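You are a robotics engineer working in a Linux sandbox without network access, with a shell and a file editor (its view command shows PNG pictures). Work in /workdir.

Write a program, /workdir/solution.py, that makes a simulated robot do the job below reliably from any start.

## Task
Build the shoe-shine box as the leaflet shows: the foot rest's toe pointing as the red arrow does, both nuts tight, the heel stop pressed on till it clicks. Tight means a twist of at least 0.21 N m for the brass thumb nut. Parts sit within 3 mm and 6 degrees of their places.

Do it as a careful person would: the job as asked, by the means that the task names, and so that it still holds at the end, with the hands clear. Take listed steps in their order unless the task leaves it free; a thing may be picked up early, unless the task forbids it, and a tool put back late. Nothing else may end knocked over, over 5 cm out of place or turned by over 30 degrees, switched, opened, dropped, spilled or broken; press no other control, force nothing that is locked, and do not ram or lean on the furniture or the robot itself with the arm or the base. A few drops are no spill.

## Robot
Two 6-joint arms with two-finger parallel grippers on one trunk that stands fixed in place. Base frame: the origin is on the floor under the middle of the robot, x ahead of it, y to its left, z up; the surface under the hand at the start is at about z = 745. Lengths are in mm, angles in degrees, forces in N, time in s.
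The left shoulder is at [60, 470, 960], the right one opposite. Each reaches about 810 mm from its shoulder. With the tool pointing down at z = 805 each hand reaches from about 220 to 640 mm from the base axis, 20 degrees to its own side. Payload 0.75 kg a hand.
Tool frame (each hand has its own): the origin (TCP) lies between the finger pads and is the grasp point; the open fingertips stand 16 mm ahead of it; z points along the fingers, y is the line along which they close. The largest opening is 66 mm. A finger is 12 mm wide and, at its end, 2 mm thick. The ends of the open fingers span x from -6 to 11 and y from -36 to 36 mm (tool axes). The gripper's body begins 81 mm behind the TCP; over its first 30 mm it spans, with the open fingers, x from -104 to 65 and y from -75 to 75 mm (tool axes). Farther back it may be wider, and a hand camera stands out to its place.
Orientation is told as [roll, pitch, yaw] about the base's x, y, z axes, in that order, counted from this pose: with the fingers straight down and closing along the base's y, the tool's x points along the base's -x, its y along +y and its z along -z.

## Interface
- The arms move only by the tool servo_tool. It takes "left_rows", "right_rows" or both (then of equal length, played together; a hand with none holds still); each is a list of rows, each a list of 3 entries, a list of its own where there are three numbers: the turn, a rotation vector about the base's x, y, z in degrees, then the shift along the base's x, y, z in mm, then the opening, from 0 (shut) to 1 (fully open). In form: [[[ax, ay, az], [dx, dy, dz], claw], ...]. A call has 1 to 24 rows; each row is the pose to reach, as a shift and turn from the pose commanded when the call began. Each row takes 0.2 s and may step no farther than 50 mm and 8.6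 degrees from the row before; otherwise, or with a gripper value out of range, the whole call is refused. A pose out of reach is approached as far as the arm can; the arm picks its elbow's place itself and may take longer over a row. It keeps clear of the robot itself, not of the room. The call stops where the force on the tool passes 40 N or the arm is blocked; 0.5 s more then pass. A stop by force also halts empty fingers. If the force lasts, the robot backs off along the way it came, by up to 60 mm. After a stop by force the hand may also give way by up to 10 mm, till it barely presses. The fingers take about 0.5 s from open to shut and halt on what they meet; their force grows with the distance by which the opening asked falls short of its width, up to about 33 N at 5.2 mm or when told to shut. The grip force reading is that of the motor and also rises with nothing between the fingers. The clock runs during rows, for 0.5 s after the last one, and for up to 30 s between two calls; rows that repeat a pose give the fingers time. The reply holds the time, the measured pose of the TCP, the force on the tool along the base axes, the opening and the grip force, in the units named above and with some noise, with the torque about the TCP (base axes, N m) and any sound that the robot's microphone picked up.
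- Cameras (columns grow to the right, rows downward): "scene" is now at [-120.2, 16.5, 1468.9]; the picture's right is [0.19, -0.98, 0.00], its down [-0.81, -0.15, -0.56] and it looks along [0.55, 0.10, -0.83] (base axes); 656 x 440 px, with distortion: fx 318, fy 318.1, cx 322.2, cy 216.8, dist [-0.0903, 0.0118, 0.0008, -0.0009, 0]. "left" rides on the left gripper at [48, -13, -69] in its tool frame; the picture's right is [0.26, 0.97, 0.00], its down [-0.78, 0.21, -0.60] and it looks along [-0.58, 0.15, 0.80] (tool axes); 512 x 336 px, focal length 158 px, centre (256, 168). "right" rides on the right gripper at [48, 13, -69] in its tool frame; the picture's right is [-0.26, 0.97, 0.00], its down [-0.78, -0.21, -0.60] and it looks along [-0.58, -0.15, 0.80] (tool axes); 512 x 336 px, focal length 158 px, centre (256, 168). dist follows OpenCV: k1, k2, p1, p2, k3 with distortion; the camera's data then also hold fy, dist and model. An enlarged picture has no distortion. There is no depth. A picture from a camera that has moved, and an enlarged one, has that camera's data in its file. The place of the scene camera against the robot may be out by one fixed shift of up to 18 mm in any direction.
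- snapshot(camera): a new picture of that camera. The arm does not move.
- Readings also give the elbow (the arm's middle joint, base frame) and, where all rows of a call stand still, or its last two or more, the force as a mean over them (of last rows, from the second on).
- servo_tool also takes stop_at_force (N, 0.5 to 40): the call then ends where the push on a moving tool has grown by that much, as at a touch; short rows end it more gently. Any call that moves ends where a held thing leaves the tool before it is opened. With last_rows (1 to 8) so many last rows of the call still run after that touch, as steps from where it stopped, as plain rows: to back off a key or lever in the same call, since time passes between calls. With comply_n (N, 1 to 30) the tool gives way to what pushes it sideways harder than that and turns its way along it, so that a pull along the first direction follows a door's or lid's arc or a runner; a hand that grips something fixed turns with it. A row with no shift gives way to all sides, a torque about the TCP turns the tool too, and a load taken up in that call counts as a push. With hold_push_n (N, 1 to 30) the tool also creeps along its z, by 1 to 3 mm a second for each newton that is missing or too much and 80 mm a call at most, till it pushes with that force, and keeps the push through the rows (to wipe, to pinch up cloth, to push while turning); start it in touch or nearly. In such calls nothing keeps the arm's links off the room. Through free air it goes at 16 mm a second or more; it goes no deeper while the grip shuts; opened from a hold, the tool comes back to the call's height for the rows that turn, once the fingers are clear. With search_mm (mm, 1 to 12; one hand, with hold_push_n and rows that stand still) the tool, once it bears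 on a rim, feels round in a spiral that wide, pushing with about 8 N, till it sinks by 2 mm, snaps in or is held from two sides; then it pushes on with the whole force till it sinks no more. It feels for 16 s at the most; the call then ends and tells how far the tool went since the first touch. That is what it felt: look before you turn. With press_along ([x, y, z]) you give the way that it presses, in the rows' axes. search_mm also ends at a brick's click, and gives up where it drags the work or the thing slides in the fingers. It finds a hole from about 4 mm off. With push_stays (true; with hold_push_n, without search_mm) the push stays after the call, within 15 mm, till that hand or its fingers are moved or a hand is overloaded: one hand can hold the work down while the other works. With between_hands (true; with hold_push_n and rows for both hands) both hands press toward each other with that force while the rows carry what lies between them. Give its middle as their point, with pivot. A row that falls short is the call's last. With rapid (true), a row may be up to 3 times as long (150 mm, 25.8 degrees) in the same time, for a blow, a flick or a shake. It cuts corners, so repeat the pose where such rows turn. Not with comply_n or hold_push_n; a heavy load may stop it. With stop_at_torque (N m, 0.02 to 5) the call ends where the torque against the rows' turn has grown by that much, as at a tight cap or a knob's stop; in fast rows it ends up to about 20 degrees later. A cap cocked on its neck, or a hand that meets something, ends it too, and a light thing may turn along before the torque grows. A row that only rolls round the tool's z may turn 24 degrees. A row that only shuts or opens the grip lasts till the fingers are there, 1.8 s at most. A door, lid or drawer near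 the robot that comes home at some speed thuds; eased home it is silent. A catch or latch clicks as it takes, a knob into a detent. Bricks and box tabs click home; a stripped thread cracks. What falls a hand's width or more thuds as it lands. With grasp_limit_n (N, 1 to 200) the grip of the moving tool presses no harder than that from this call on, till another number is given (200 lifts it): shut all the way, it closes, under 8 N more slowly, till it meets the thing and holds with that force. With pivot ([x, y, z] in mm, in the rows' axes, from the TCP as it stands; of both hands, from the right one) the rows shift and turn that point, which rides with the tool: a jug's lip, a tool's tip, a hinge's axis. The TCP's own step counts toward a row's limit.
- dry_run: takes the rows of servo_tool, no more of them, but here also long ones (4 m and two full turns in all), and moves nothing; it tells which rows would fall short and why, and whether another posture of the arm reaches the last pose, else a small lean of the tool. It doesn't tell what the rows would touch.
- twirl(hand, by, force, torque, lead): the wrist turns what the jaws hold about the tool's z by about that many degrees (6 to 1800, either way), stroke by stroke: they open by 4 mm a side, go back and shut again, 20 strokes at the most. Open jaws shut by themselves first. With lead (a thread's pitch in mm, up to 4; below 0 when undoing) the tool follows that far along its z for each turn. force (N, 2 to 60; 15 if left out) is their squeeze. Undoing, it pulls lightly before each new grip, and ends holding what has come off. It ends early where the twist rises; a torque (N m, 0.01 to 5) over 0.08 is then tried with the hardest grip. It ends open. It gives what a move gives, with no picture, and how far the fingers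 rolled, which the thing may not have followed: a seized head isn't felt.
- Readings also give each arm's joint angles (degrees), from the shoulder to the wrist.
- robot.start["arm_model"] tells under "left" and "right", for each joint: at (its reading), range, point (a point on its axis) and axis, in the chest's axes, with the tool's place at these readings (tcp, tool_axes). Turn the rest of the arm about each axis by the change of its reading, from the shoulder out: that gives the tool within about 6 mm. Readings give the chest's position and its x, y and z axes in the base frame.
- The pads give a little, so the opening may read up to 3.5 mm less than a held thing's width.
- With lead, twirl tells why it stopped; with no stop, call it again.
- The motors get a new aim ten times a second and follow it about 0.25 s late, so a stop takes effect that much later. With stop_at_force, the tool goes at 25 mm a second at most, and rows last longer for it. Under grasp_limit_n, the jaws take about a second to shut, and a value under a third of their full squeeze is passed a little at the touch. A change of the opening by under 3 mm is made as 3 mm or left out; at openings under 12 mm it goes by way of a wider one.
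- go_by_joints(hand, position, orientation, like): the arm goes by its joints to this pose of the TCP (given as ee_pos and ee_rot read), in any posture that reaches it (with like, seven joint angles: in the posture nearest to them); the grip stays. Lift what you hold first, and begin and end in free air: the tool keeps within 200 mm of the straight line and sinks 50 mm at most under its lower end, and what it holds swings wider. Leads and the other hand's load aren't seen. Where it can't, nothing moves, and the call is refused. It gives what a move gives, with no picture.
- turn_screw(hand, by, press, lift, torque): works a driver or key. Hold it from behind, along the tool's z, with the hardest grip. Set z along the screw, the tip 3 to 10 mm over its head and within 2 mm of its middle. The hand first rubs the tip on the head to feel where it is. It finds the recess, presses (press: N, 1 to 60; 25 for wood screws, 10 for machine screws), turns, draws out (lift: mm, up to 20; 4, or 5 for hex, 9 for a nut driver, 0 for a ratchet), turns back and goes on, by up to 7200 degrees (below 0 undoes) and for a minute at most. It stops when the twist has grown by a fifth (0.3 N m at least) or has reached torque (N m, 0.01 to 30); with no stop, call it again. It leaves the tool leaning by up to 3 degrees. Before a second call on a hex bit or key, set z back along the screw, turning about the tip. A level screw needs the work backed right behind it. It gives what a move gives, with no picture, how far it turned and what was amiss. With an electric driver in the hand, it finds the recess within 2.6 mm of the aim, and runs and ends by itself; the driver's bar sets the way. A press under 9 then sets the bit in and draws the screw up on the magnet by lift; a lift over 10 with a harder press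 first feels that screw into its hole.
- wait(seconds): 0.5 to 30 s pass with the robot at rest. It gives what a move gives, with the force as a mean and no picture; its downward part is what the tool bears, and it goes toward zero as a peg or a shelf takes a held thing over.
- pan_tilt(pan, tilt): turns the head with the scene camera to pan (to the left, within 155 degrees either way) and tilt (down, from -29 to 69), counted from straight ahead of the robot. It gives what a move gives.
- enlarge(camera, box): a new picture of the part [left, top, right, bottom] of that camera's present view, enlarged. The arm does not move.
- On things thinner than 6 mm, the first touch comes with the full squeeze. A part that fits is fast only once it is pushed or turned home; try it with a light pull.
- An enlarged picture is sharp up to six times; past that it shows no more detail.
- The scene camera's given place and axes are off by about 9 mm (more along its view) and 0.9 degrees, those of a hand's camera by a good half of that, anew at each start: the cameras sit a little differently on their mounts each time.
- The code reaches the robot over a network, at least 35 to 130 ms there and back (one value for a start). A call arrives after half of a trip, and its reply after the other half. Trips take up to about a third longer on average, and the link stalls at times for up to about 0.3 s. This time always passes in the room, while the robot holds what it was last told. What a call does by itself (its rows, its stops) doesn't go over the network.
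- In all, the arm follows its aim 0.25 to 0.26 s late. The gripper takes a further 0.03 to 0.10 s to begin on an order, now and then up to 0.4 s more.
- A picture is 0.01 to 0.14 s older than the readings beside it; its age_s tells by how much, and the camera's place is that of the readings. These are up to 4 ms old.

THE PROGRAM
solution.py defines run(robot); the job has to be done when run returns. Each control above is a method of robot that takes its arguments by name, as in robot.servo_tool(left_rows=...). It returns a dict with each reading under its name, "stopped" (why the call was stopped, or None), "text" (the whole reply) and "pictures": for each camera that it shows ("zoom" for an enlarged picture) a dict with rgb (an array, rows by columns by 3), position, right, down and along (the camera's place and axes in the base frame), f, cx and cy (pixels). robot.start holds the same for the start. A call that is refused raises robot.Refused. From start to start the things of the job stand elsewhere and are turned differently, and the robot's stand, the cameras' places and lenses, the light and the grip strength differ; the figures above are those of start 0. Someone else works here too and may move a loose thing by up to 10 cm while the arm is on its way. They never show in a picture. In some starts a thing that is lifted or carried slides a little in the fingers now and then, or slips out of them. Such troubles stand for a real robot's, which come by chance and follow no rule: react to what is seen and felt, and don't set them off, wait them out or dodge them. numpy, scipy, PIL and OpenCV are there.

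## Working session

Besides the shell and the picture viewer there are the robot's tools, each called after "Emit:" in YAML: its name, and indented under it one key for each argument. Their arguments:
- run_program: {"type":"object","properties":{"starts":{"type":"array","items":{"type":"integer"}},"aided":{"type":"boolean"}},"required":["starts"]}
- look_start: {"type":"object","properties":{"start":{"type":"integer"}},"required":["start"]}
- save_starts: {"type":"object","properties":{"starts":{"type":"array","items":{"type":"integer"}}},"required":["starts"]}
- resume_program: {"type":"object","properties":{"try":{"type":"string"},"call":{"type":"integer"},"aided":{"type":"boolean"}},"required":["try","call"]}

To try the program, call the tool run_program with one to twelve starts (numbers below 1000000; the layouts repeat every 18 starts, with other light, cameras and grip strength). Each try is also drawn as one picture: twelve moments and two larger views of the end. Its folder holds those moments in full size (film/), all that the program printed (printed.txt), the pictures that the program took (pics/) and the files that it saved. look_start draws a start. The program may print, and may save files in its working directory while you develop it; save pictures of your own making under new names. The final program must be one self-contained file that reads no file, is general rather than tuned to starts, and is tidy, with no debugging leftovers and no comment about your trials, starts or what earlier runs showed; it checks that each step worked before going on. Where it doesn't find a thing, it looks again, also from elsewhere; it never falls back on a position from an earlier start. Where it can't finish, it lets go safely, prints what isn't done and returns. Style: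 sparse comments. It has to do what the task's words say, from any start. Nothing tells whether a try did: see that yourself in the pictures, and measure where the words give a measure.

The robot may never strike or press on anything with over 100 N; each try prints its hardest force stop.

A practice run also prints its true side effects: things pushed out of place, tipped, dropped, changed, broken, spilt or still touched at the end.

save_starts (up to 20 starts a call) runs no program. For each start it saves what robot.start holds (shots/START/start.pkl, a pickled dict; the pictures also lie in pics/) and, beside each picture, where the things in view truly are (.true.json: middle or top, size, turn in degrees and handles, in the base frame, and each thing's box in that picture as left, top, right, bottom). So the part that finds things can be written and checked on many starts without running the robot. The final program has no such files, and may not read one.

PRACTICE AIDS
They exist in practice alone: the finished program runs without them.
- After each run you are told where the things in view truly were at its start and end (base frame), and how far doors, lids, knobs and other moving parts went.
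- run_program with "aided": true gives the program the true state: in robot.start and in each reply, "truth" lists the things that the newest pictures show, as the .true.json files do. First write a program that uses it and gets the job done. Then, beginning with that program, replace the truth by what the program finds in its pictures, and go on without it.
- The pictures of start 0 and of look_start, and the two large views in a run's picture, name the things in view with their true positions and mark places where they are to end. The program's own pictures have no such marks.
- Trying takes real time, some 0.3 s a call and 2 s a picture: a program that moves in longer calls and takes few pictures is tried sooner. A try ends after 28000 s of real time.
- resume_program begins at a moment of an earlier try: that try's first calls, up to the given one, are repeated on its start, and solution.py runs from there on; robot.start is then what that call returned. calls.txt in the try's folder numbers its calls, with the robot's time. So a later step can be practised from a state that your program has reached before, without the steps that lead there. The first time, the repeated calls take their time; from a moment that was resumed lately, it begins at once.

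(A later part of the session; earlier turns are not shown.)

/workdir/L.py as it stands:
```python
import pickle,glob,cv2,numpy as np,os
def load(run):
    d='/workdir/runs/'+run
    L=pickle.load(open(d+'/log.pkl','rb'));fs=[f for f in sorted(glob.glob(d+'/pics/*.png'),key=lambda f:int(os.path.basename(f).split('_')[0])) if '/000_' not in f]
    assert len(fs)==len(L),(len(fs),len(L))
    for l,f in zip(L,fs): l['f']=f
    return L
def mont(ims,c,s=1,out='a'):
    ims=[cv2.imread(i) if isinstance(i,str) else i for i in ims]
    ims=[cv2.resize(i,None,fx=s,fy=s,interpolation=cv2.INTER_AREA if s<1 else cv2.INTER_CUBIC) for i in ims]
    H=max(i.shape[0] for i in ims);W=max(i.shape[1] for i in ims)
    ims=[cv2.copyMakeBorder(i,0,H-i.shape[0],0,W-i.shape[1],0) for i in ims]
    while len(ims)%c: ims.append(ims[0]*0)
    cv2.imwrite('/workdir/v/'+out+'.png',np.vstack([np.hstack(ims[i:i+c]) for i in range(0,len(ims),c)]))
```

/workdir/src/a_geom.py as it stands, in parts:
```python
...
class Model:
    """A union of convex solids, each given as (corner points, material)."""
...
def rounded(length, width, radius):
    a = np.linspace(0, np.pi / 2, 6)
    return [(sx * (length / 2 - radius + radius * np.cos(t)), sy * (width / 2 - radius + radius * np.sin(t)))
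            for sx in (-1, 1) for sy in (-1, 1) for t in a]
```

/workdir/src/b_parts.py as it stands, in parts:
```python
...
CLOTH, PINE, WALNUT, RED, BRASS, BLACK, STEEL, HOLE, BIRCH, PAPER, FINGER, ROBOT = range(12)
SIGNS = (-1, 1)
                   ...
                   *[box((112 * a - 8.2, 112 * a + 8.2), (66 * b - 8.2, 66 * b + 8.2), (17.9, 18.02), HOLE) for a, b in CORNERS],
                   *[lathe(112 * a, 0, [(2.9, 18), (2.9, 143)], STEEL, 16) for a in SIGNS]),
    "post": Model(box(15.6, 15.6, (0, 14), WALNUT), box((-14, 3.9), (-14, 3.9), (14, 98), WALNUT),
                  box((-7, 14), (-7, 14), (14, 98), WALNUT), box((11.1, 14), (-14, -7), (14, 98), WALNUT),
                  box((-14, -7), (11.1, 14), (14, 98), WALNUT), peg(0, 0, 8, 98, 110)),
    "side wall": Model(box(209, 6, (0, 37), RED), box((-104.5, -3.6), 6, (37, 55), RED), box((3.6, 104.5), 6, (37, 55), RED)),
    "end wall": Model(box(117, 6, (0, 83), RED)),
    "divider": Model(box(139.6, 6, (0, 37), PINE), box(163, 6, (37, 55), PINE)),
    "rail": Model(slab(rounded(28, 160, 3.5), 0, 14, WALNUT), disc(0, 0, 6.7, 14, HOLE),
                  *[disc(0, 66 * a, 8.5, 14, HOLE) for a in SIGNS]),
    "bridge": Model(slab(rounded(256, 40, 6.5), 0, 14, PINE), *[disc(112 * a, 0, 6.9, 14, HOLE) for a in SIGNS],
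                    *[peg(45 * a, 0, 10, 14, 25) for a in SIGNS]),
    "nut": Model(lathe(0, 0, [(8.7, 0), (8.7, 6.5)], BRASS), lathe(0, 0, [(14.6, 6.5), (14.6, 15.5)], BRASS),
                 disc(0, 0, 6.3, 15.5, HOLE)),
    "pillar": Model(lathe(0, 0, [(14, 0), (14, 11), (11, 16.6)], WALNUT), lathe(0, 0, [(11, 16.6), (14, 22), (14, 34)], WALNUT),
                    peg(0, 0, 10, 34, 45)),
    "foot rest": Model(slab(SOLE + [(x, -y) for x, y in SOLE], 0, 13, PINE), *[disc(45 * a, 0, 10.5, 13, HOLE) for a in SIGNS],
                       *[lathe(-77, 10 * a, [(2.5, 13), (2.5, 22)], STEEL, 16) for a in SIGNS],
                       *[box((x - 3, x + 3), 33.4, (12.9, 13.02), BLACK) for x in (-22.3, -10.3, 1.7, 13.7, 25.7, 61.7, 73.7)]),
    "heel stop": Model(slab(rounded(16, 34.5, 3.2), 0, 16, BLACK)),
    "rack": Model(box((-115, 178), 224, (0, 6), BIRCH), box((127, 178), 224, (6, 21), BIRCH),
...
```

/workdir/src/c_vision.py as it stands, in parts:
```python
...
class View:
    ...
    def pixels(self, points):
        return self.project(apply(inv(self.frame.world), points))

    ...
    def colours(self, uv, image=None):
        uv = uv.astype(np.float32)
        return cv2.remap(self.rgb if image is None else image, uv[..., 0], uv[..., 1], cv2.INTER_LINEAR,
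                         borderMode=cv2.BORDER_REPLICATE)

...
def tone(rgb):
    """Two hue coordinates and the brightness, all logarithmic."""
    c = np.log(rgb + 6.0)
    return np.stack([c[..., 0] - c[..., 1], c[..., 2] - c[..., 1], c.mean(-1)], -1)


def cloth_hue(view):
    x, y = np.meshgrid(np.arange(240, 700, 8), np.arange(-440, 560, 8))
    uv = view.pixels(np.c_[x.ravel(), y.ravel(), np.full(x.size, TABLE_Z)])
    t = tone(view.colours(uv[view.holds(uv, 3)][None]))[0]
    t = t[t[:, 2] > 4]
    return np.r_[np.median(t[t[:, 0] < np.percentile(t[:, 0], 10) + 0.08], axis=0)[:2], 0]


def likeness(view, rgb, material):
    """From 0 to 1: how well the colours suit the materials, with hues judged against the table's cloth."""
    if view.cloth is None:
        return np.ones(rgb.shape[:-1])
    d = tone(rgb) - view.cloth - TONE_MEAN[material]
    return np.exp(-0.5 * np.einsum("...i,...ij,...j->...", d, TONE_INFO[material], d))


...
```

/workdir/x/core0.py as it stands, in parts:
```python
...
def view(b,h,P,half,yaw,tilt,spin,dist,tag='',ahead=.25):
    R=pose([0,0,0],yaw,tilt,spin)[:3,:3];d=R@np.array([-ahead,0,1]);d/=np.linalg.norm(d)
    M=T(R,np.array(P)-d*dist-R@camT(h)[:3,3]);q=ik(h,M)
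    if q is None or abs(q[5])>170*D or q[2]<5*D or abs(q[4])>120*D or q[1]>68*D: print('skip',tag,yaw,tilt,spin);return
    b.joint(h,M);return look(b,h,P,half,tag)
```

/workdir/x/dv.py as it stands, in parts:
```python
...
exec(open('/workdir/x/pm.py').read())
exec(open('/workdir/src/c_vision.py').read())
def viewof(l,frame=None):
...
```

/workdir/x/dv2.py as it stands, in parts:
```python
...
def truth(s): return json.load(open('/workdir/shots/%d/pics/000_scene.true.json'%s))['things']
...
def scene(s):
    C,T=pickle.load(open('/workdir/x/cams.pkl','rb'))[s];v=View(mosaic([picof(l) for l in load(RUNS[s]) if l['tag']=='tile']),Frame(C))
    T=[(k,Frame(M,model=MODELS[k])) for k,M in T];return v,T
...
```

View /workdir/v/a.png

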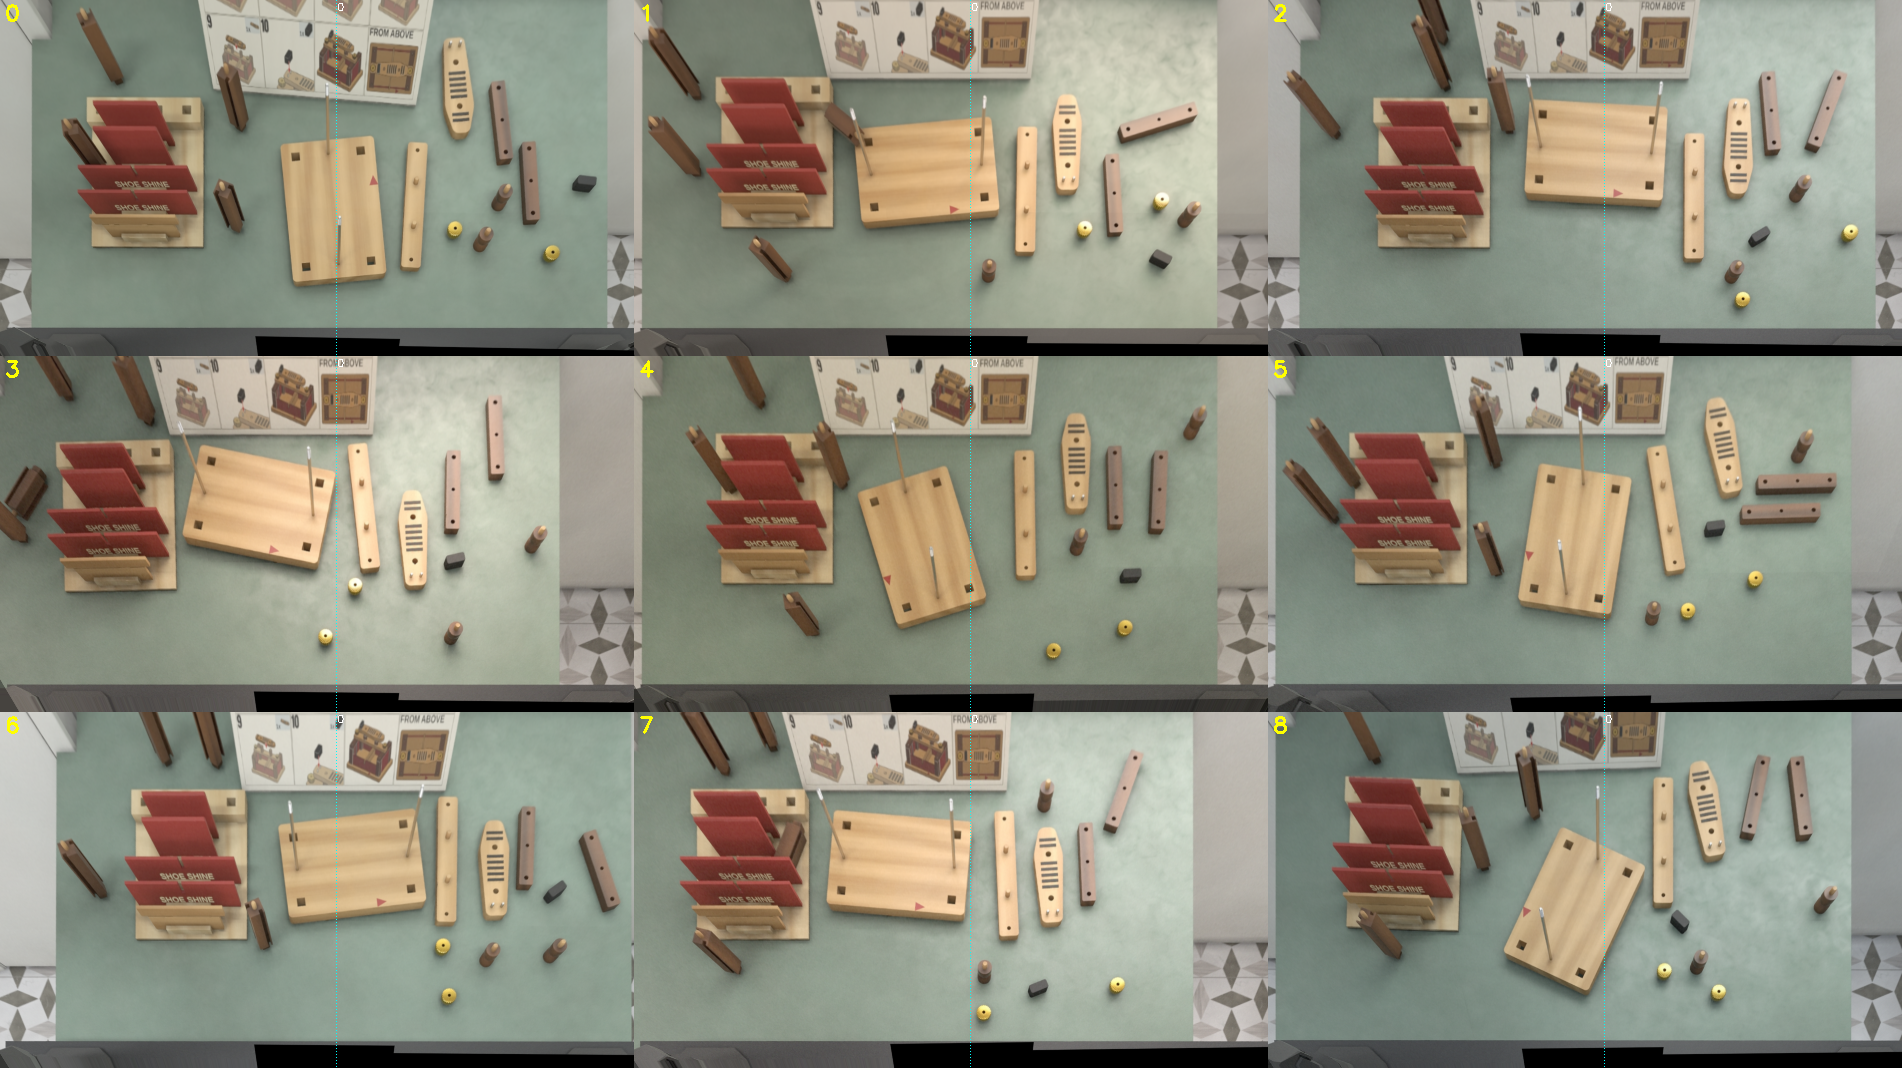

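View /workdir/v/b.png

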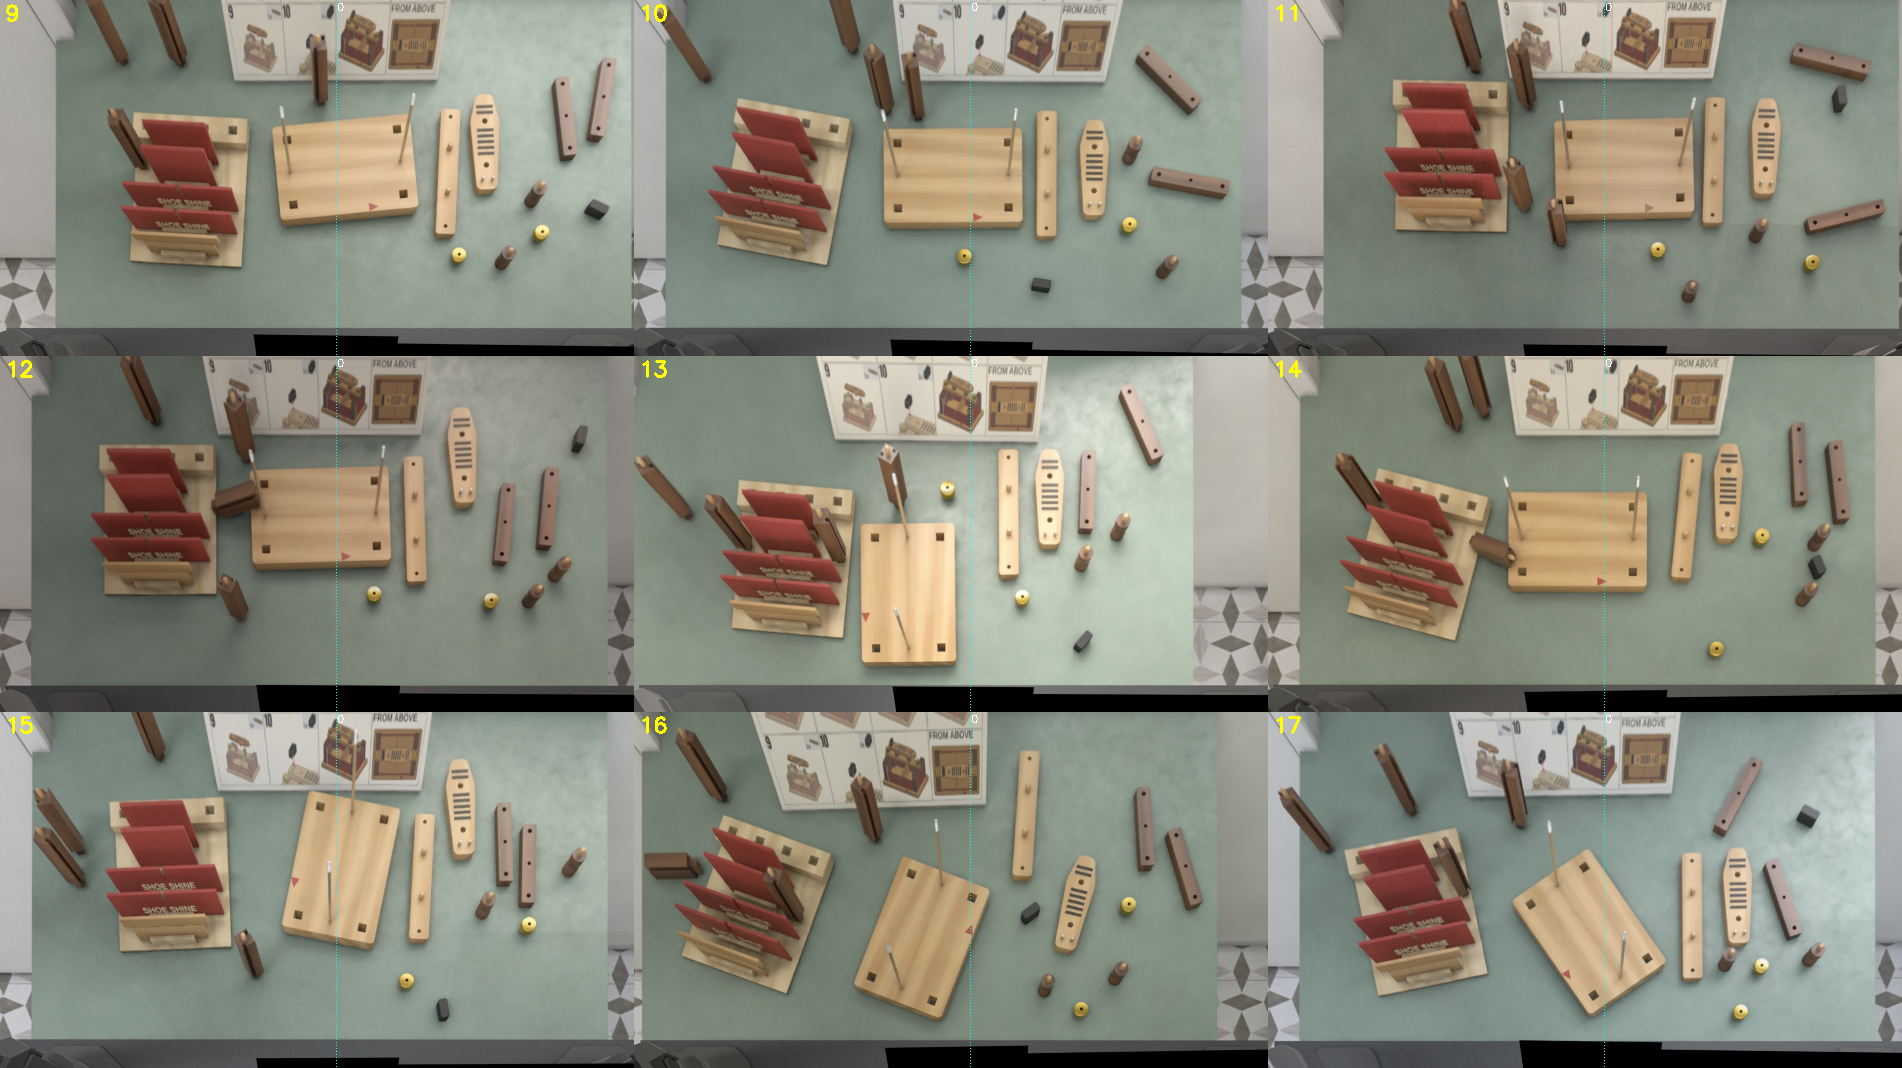

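```bash
cd /workdir; export OMP_NUM_THREADS=1 OPENBLAS_NUM_THREADS=1; cat > t16.py <<'E'
exec(open('x/dv2.py').read())
for s in range(18):
    for t in truth(s):
        if t['tilt']>1: print(s,{k:t[k] for k in('name','centre','yaw','tilt','foot_top_z')})
L=load('004_start0')
mont([L[i]['f'] for i in (9,11,13,17,22,35,39,41,43,45,47,51)],4,.9)
E
python3 t16.py; cat runs/010_start1/calls.txt | head -8; ls runs/010_start1
```

```text
1 {'name': 'grooved corner post', 'centre': [612.0, 253.0, 774.0], 'yaw': -43.0, 'tilt': 75, 'foot_top_z': [743.0, 806.0]}
3 {'name': 'grooved corner post', 'centre': [602.0, 633.0, 759.0], 'yaw': 59.0, 'tilt': 90, 'foot_top_z': [745.0, 773.0]}
7 {'name': 'grooved corner post', 'centre': [594.0, 366.0, 765.0], 'yaw': -106.0, 'tilt': 90, 'foot_top_z': [751.0, 779.0]}
12 {'name': 'grooved corner post', 'centre': [575.0, 199.0, 773.0], 'yaw': 3.0, 'tilt': 74, 'foot_top_z': [744.0, 802.0]}
14 {'name': 'grooved corner post', 'centre': [475.0, 224.0, 772.0], 'yaw': 90.0, 'tilt': 76, 'foot_top_z': [744.0, 801.0]}
16 {'name': 'grooved corner post', 'centre': [566.0, 610.0, 759.0], 'yaw': 178.0, 'tilt': 90, 'foot_top_z': [745.0, 773.0]}
1 1.6 s go_by_joints
2 2.6 s go_by_joints
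3 3.4 s servo_tool
4 4.2 s servo_tool
5 5.0 s servo_tool
6 5.8 s servo_tool
7 6.5 s servo_tool
8 7.3 s servo_tool
calls.txt
film
film.png
log.pkl
pics
printed.txt
solution.py
```

View /workdir/v/a.png

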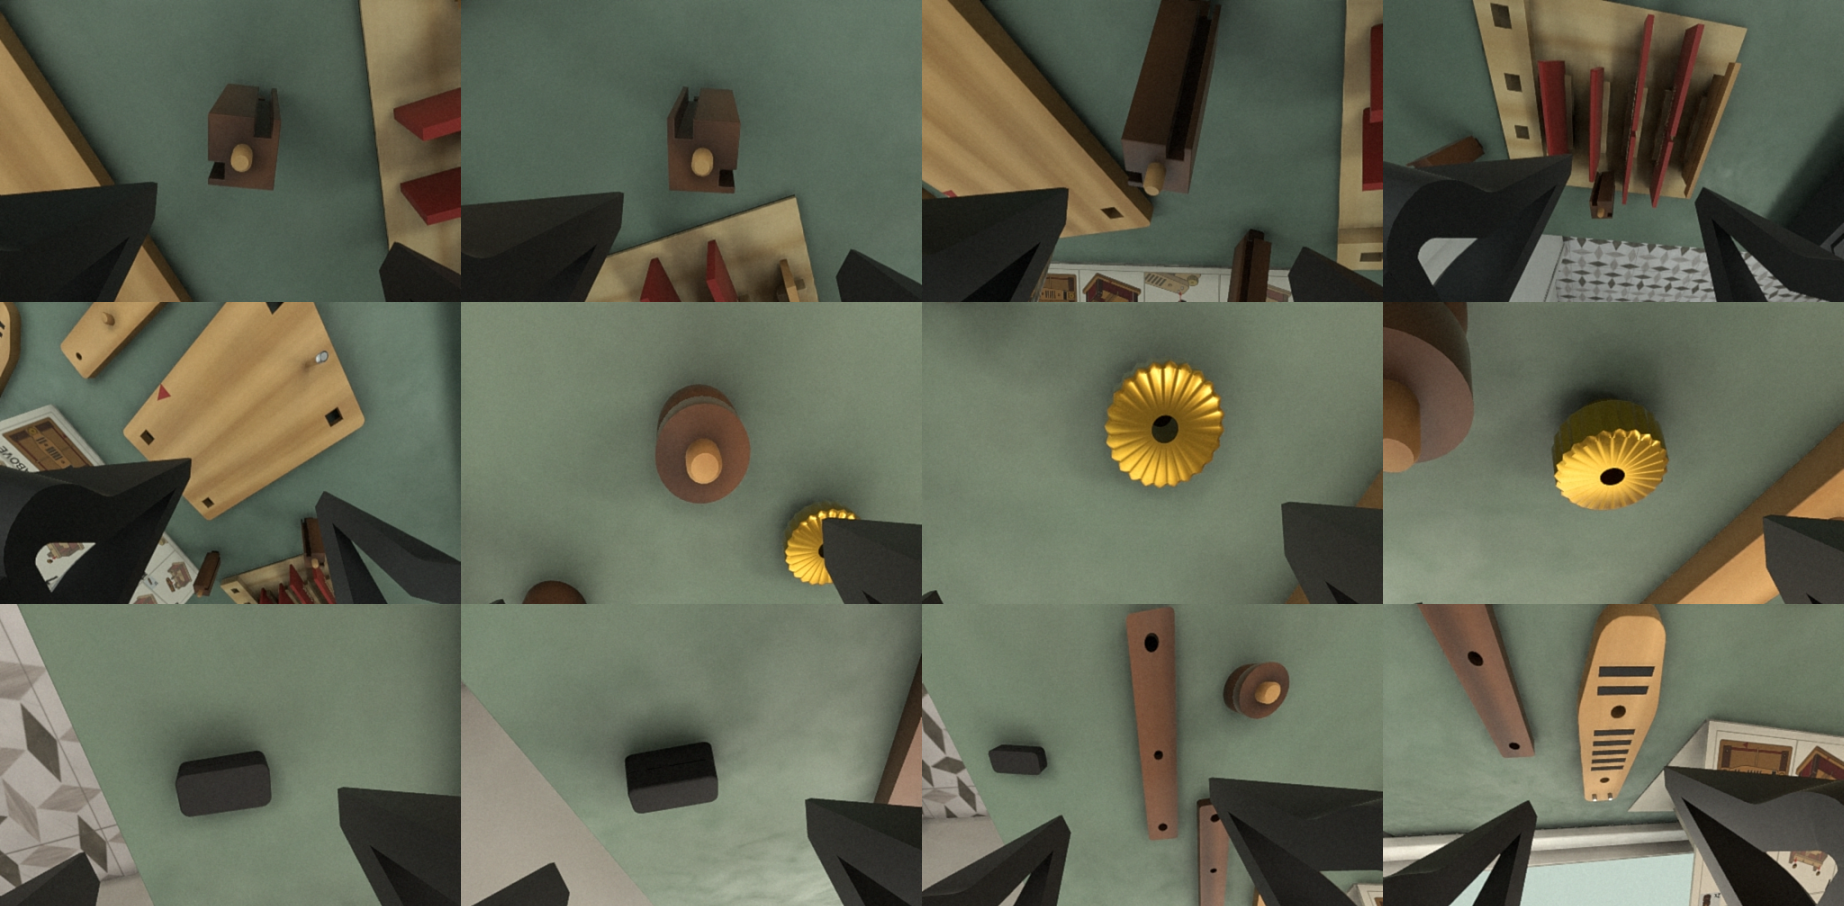

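```bash
cd /workdir; export OMP_NUM_THREADS=1 OPENBLAS_NUM_THREADS=1; ls runs/002_start0/pics runs/003_start0/pics | head -40; cat > t16.py <<'E'
exec(open('x/dv2.py').read())
L=load('004_start0')
mont([L[i]['f'] for i in (15,16,18,19)],4,.9,'b')
E
python3 t16.py
```

```text
runs/002_start0/pics:
000_left.json
000_left.png
000_right.json
000_right.png
000_scene.json
000_scene.png
001_zoom.json
001_zoom.png
002_zoom.json
002_zoom.png
003_zoom.json
003_zoom.png
004_zoom.json
004_zoom.png
005_zoom.json
005_zoom.png
006_zoom.json
006_zoom.png
007_zoom.json
007_zoom.png
008_zoom.json
008_zoom.png

runs/003_start0/pics:
000_left.json
000_left.png
000_right.json
000_right.png
000_scene.json
000_scene.png
010_scene.json
010_scene.png
011_zoom.json
011_zoom.png
012_zoom.json
012_zoom.png
013_zoom.json
013_zoom.png
014_zoom.json
```

View /workdir/v/b.png

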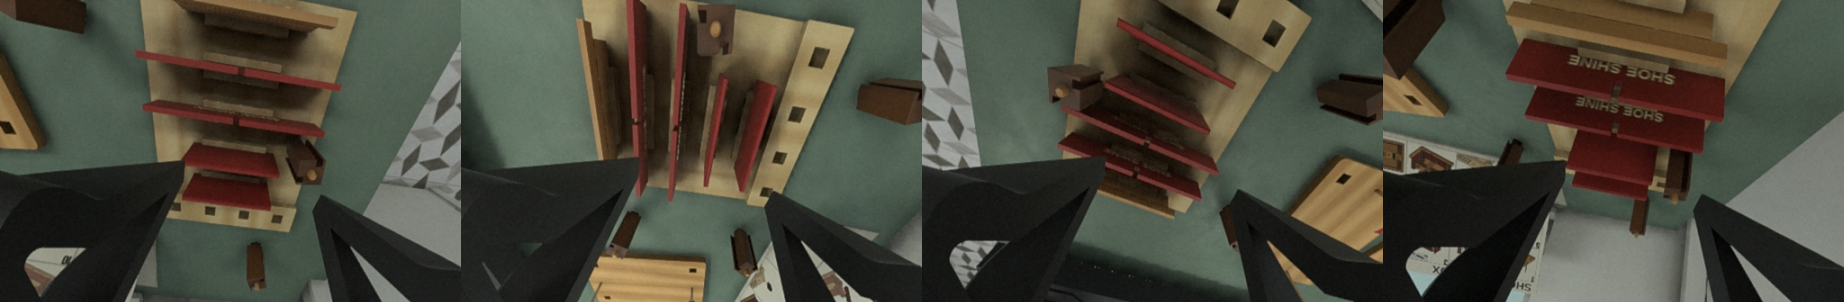

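```bash
cd /workdir; export OMP_NUM_THREADS=1 OPENBLAS_NUM_THREADS=1
python3 - <<'E'
p='src/b_parts.py';s=open(p).read()
s=s.replace('rounded(16, 34.5, 3.2), 0, 16, BLACK','rounded(17.8, 37.6, 4.5), 0, 16.5, BLACK')
s=s.replace('''for a in SIGNS]),
}
''','''for a in SIGNS]),
    "leaflet": Model((np.array([(x, y, z) for x, z in ((0, 0), (140, 252), (150, 0)) for y in (-211, 211)], float), PAPER)),
}
KIT = {"floor": 1, "rack": 1, "divider": 1, "side wall": 2, "end wall": 2, "bridge": 1, "foot rest": 1, "rail": 2, "post": 4,
       "pillar": 2, "nut": 2, "heel stop": 1}
RACK_SLOTS = ((-94, "divider"), (-47, "side wall"), (0, "side wall"), (47, "end wall"), (94, "end wall"))

# Per material: mean tone, its scatter, and how the hues go with each other and with brightness.
TONES = np.array([
    (.01, .00, 4.68, .025, .02, .30, .30, .04, .03), (.36, -.27, 4.89, .025, .045, .30, -.42, -.10, .16),
    (.42, -.17, 3.95, .045, .07, .47, -.77, -.11, .16), (1.06, -.05, 3.79, .10, .045, .30, 1.03, -.08, .12),
    (.24, -.61, 4.81, .05, .21, .51, -.29, -.11, .45), (.12, .08, 3.71, .025, .025, .39, .07, .03, .04),
    (.25, -.12, 4.80, .08, .14, .45, -.50, .00, .00), (.44, -.39, 3.60, .15, .25, .60, -.50, .00, .00),
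    (.29, -.19, 4.50, .025, .035, .38, -.34, -.07, .05), (.15, .03, 5.10, .03, .03, .25, .00, .00, .00),
    (.13, .05, 3.83, .03, .03, .49, .00, .02, .02), (.13, .05, 3.83, .03, .03, .49, .00, .02, .02)])
TONE_MEAN = TONES[:, :3]
TONE_ROOT = np.array([np.array([[1, -a, a * c - b], [0, 1, -c], [0, 0, 1]]) / t[3:6, None] for t in TONES for a, b, c in [t[6:]]])
''')
open(p,'w').write(s)
p='src/c_vision.py';s=open(p).read()
s=s.replace('''    d = tone(rgb) - view.cloth - TONE_MEAN[material]
    return np.exp(-0.5 * np.einsum("...i,...ij,...j->...", d, TONE_INFO[material], d))
''','''    d = (TONE_ROOT[material] @ (tone(rgb) - view.cloth - TONE_MEAN[material])[..., None])[..., 0]
    return np.exp(-0.5 * (d * d).sum(-1))


def materials(view, rgb):
    """The probability of each material, along a new last axis."""
    t = (tone(rgb) - view.cloth).astype(np.float32)
    odds = np.full(t.shape[:-1] + (len(TONES),), 1e-9, np.float32)
    for m in (CLOTH, PINE, WALNUT, RED, BRASS, BLACK, BIRCH, PAPER):
        d = (t - TONE_MEAN[m].astype(np.float32)) @ TONE_ROOT[m].T.astype(np.float32)
        odds[..., m] = np.linalg.det(TONE_ROOT[m]) ** 0.7 / (1 + (d * d).sum(-1) / 6) ** 4
    return odds / odds.sum(-1, keepdims=True)
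''')
open(p,'w').write(s)
E
cat > t16.py <<'E'
exec(open('x/dv2.py').read())
COL=np.array([(60,110,60),(100,200,255),(30,60,140),(0,0,255),(0,255,255),(0,0,0),(0,0,0),(0,0,0),(255,150,0),(255,255,255),(0,0,0),(0,0,0)],float)
ims=[]
for s in (1,3,7,12,13,16):
    v,T=scene(s);v.cloth=cloth_hue(v)
    X,Y=np.meshgrid(np.arange(1060,170,-2.),np.arange(800,-700,-2.),indexing='ij')
    t=time.time();P=materials(v,v.colours(v.pixels(np.stack([X,Y,X*0+745],-1))));print(time.time()-t)
    ims.append((P@COL).astype('u1'))
mont(ims,2,1)
E
python3 t16.py
```

```text
0.21207547187805176
0.18916559219360352
0.1689612865447998
0.18327617645263672
0.18201732635498047
0.18431830406188965
```

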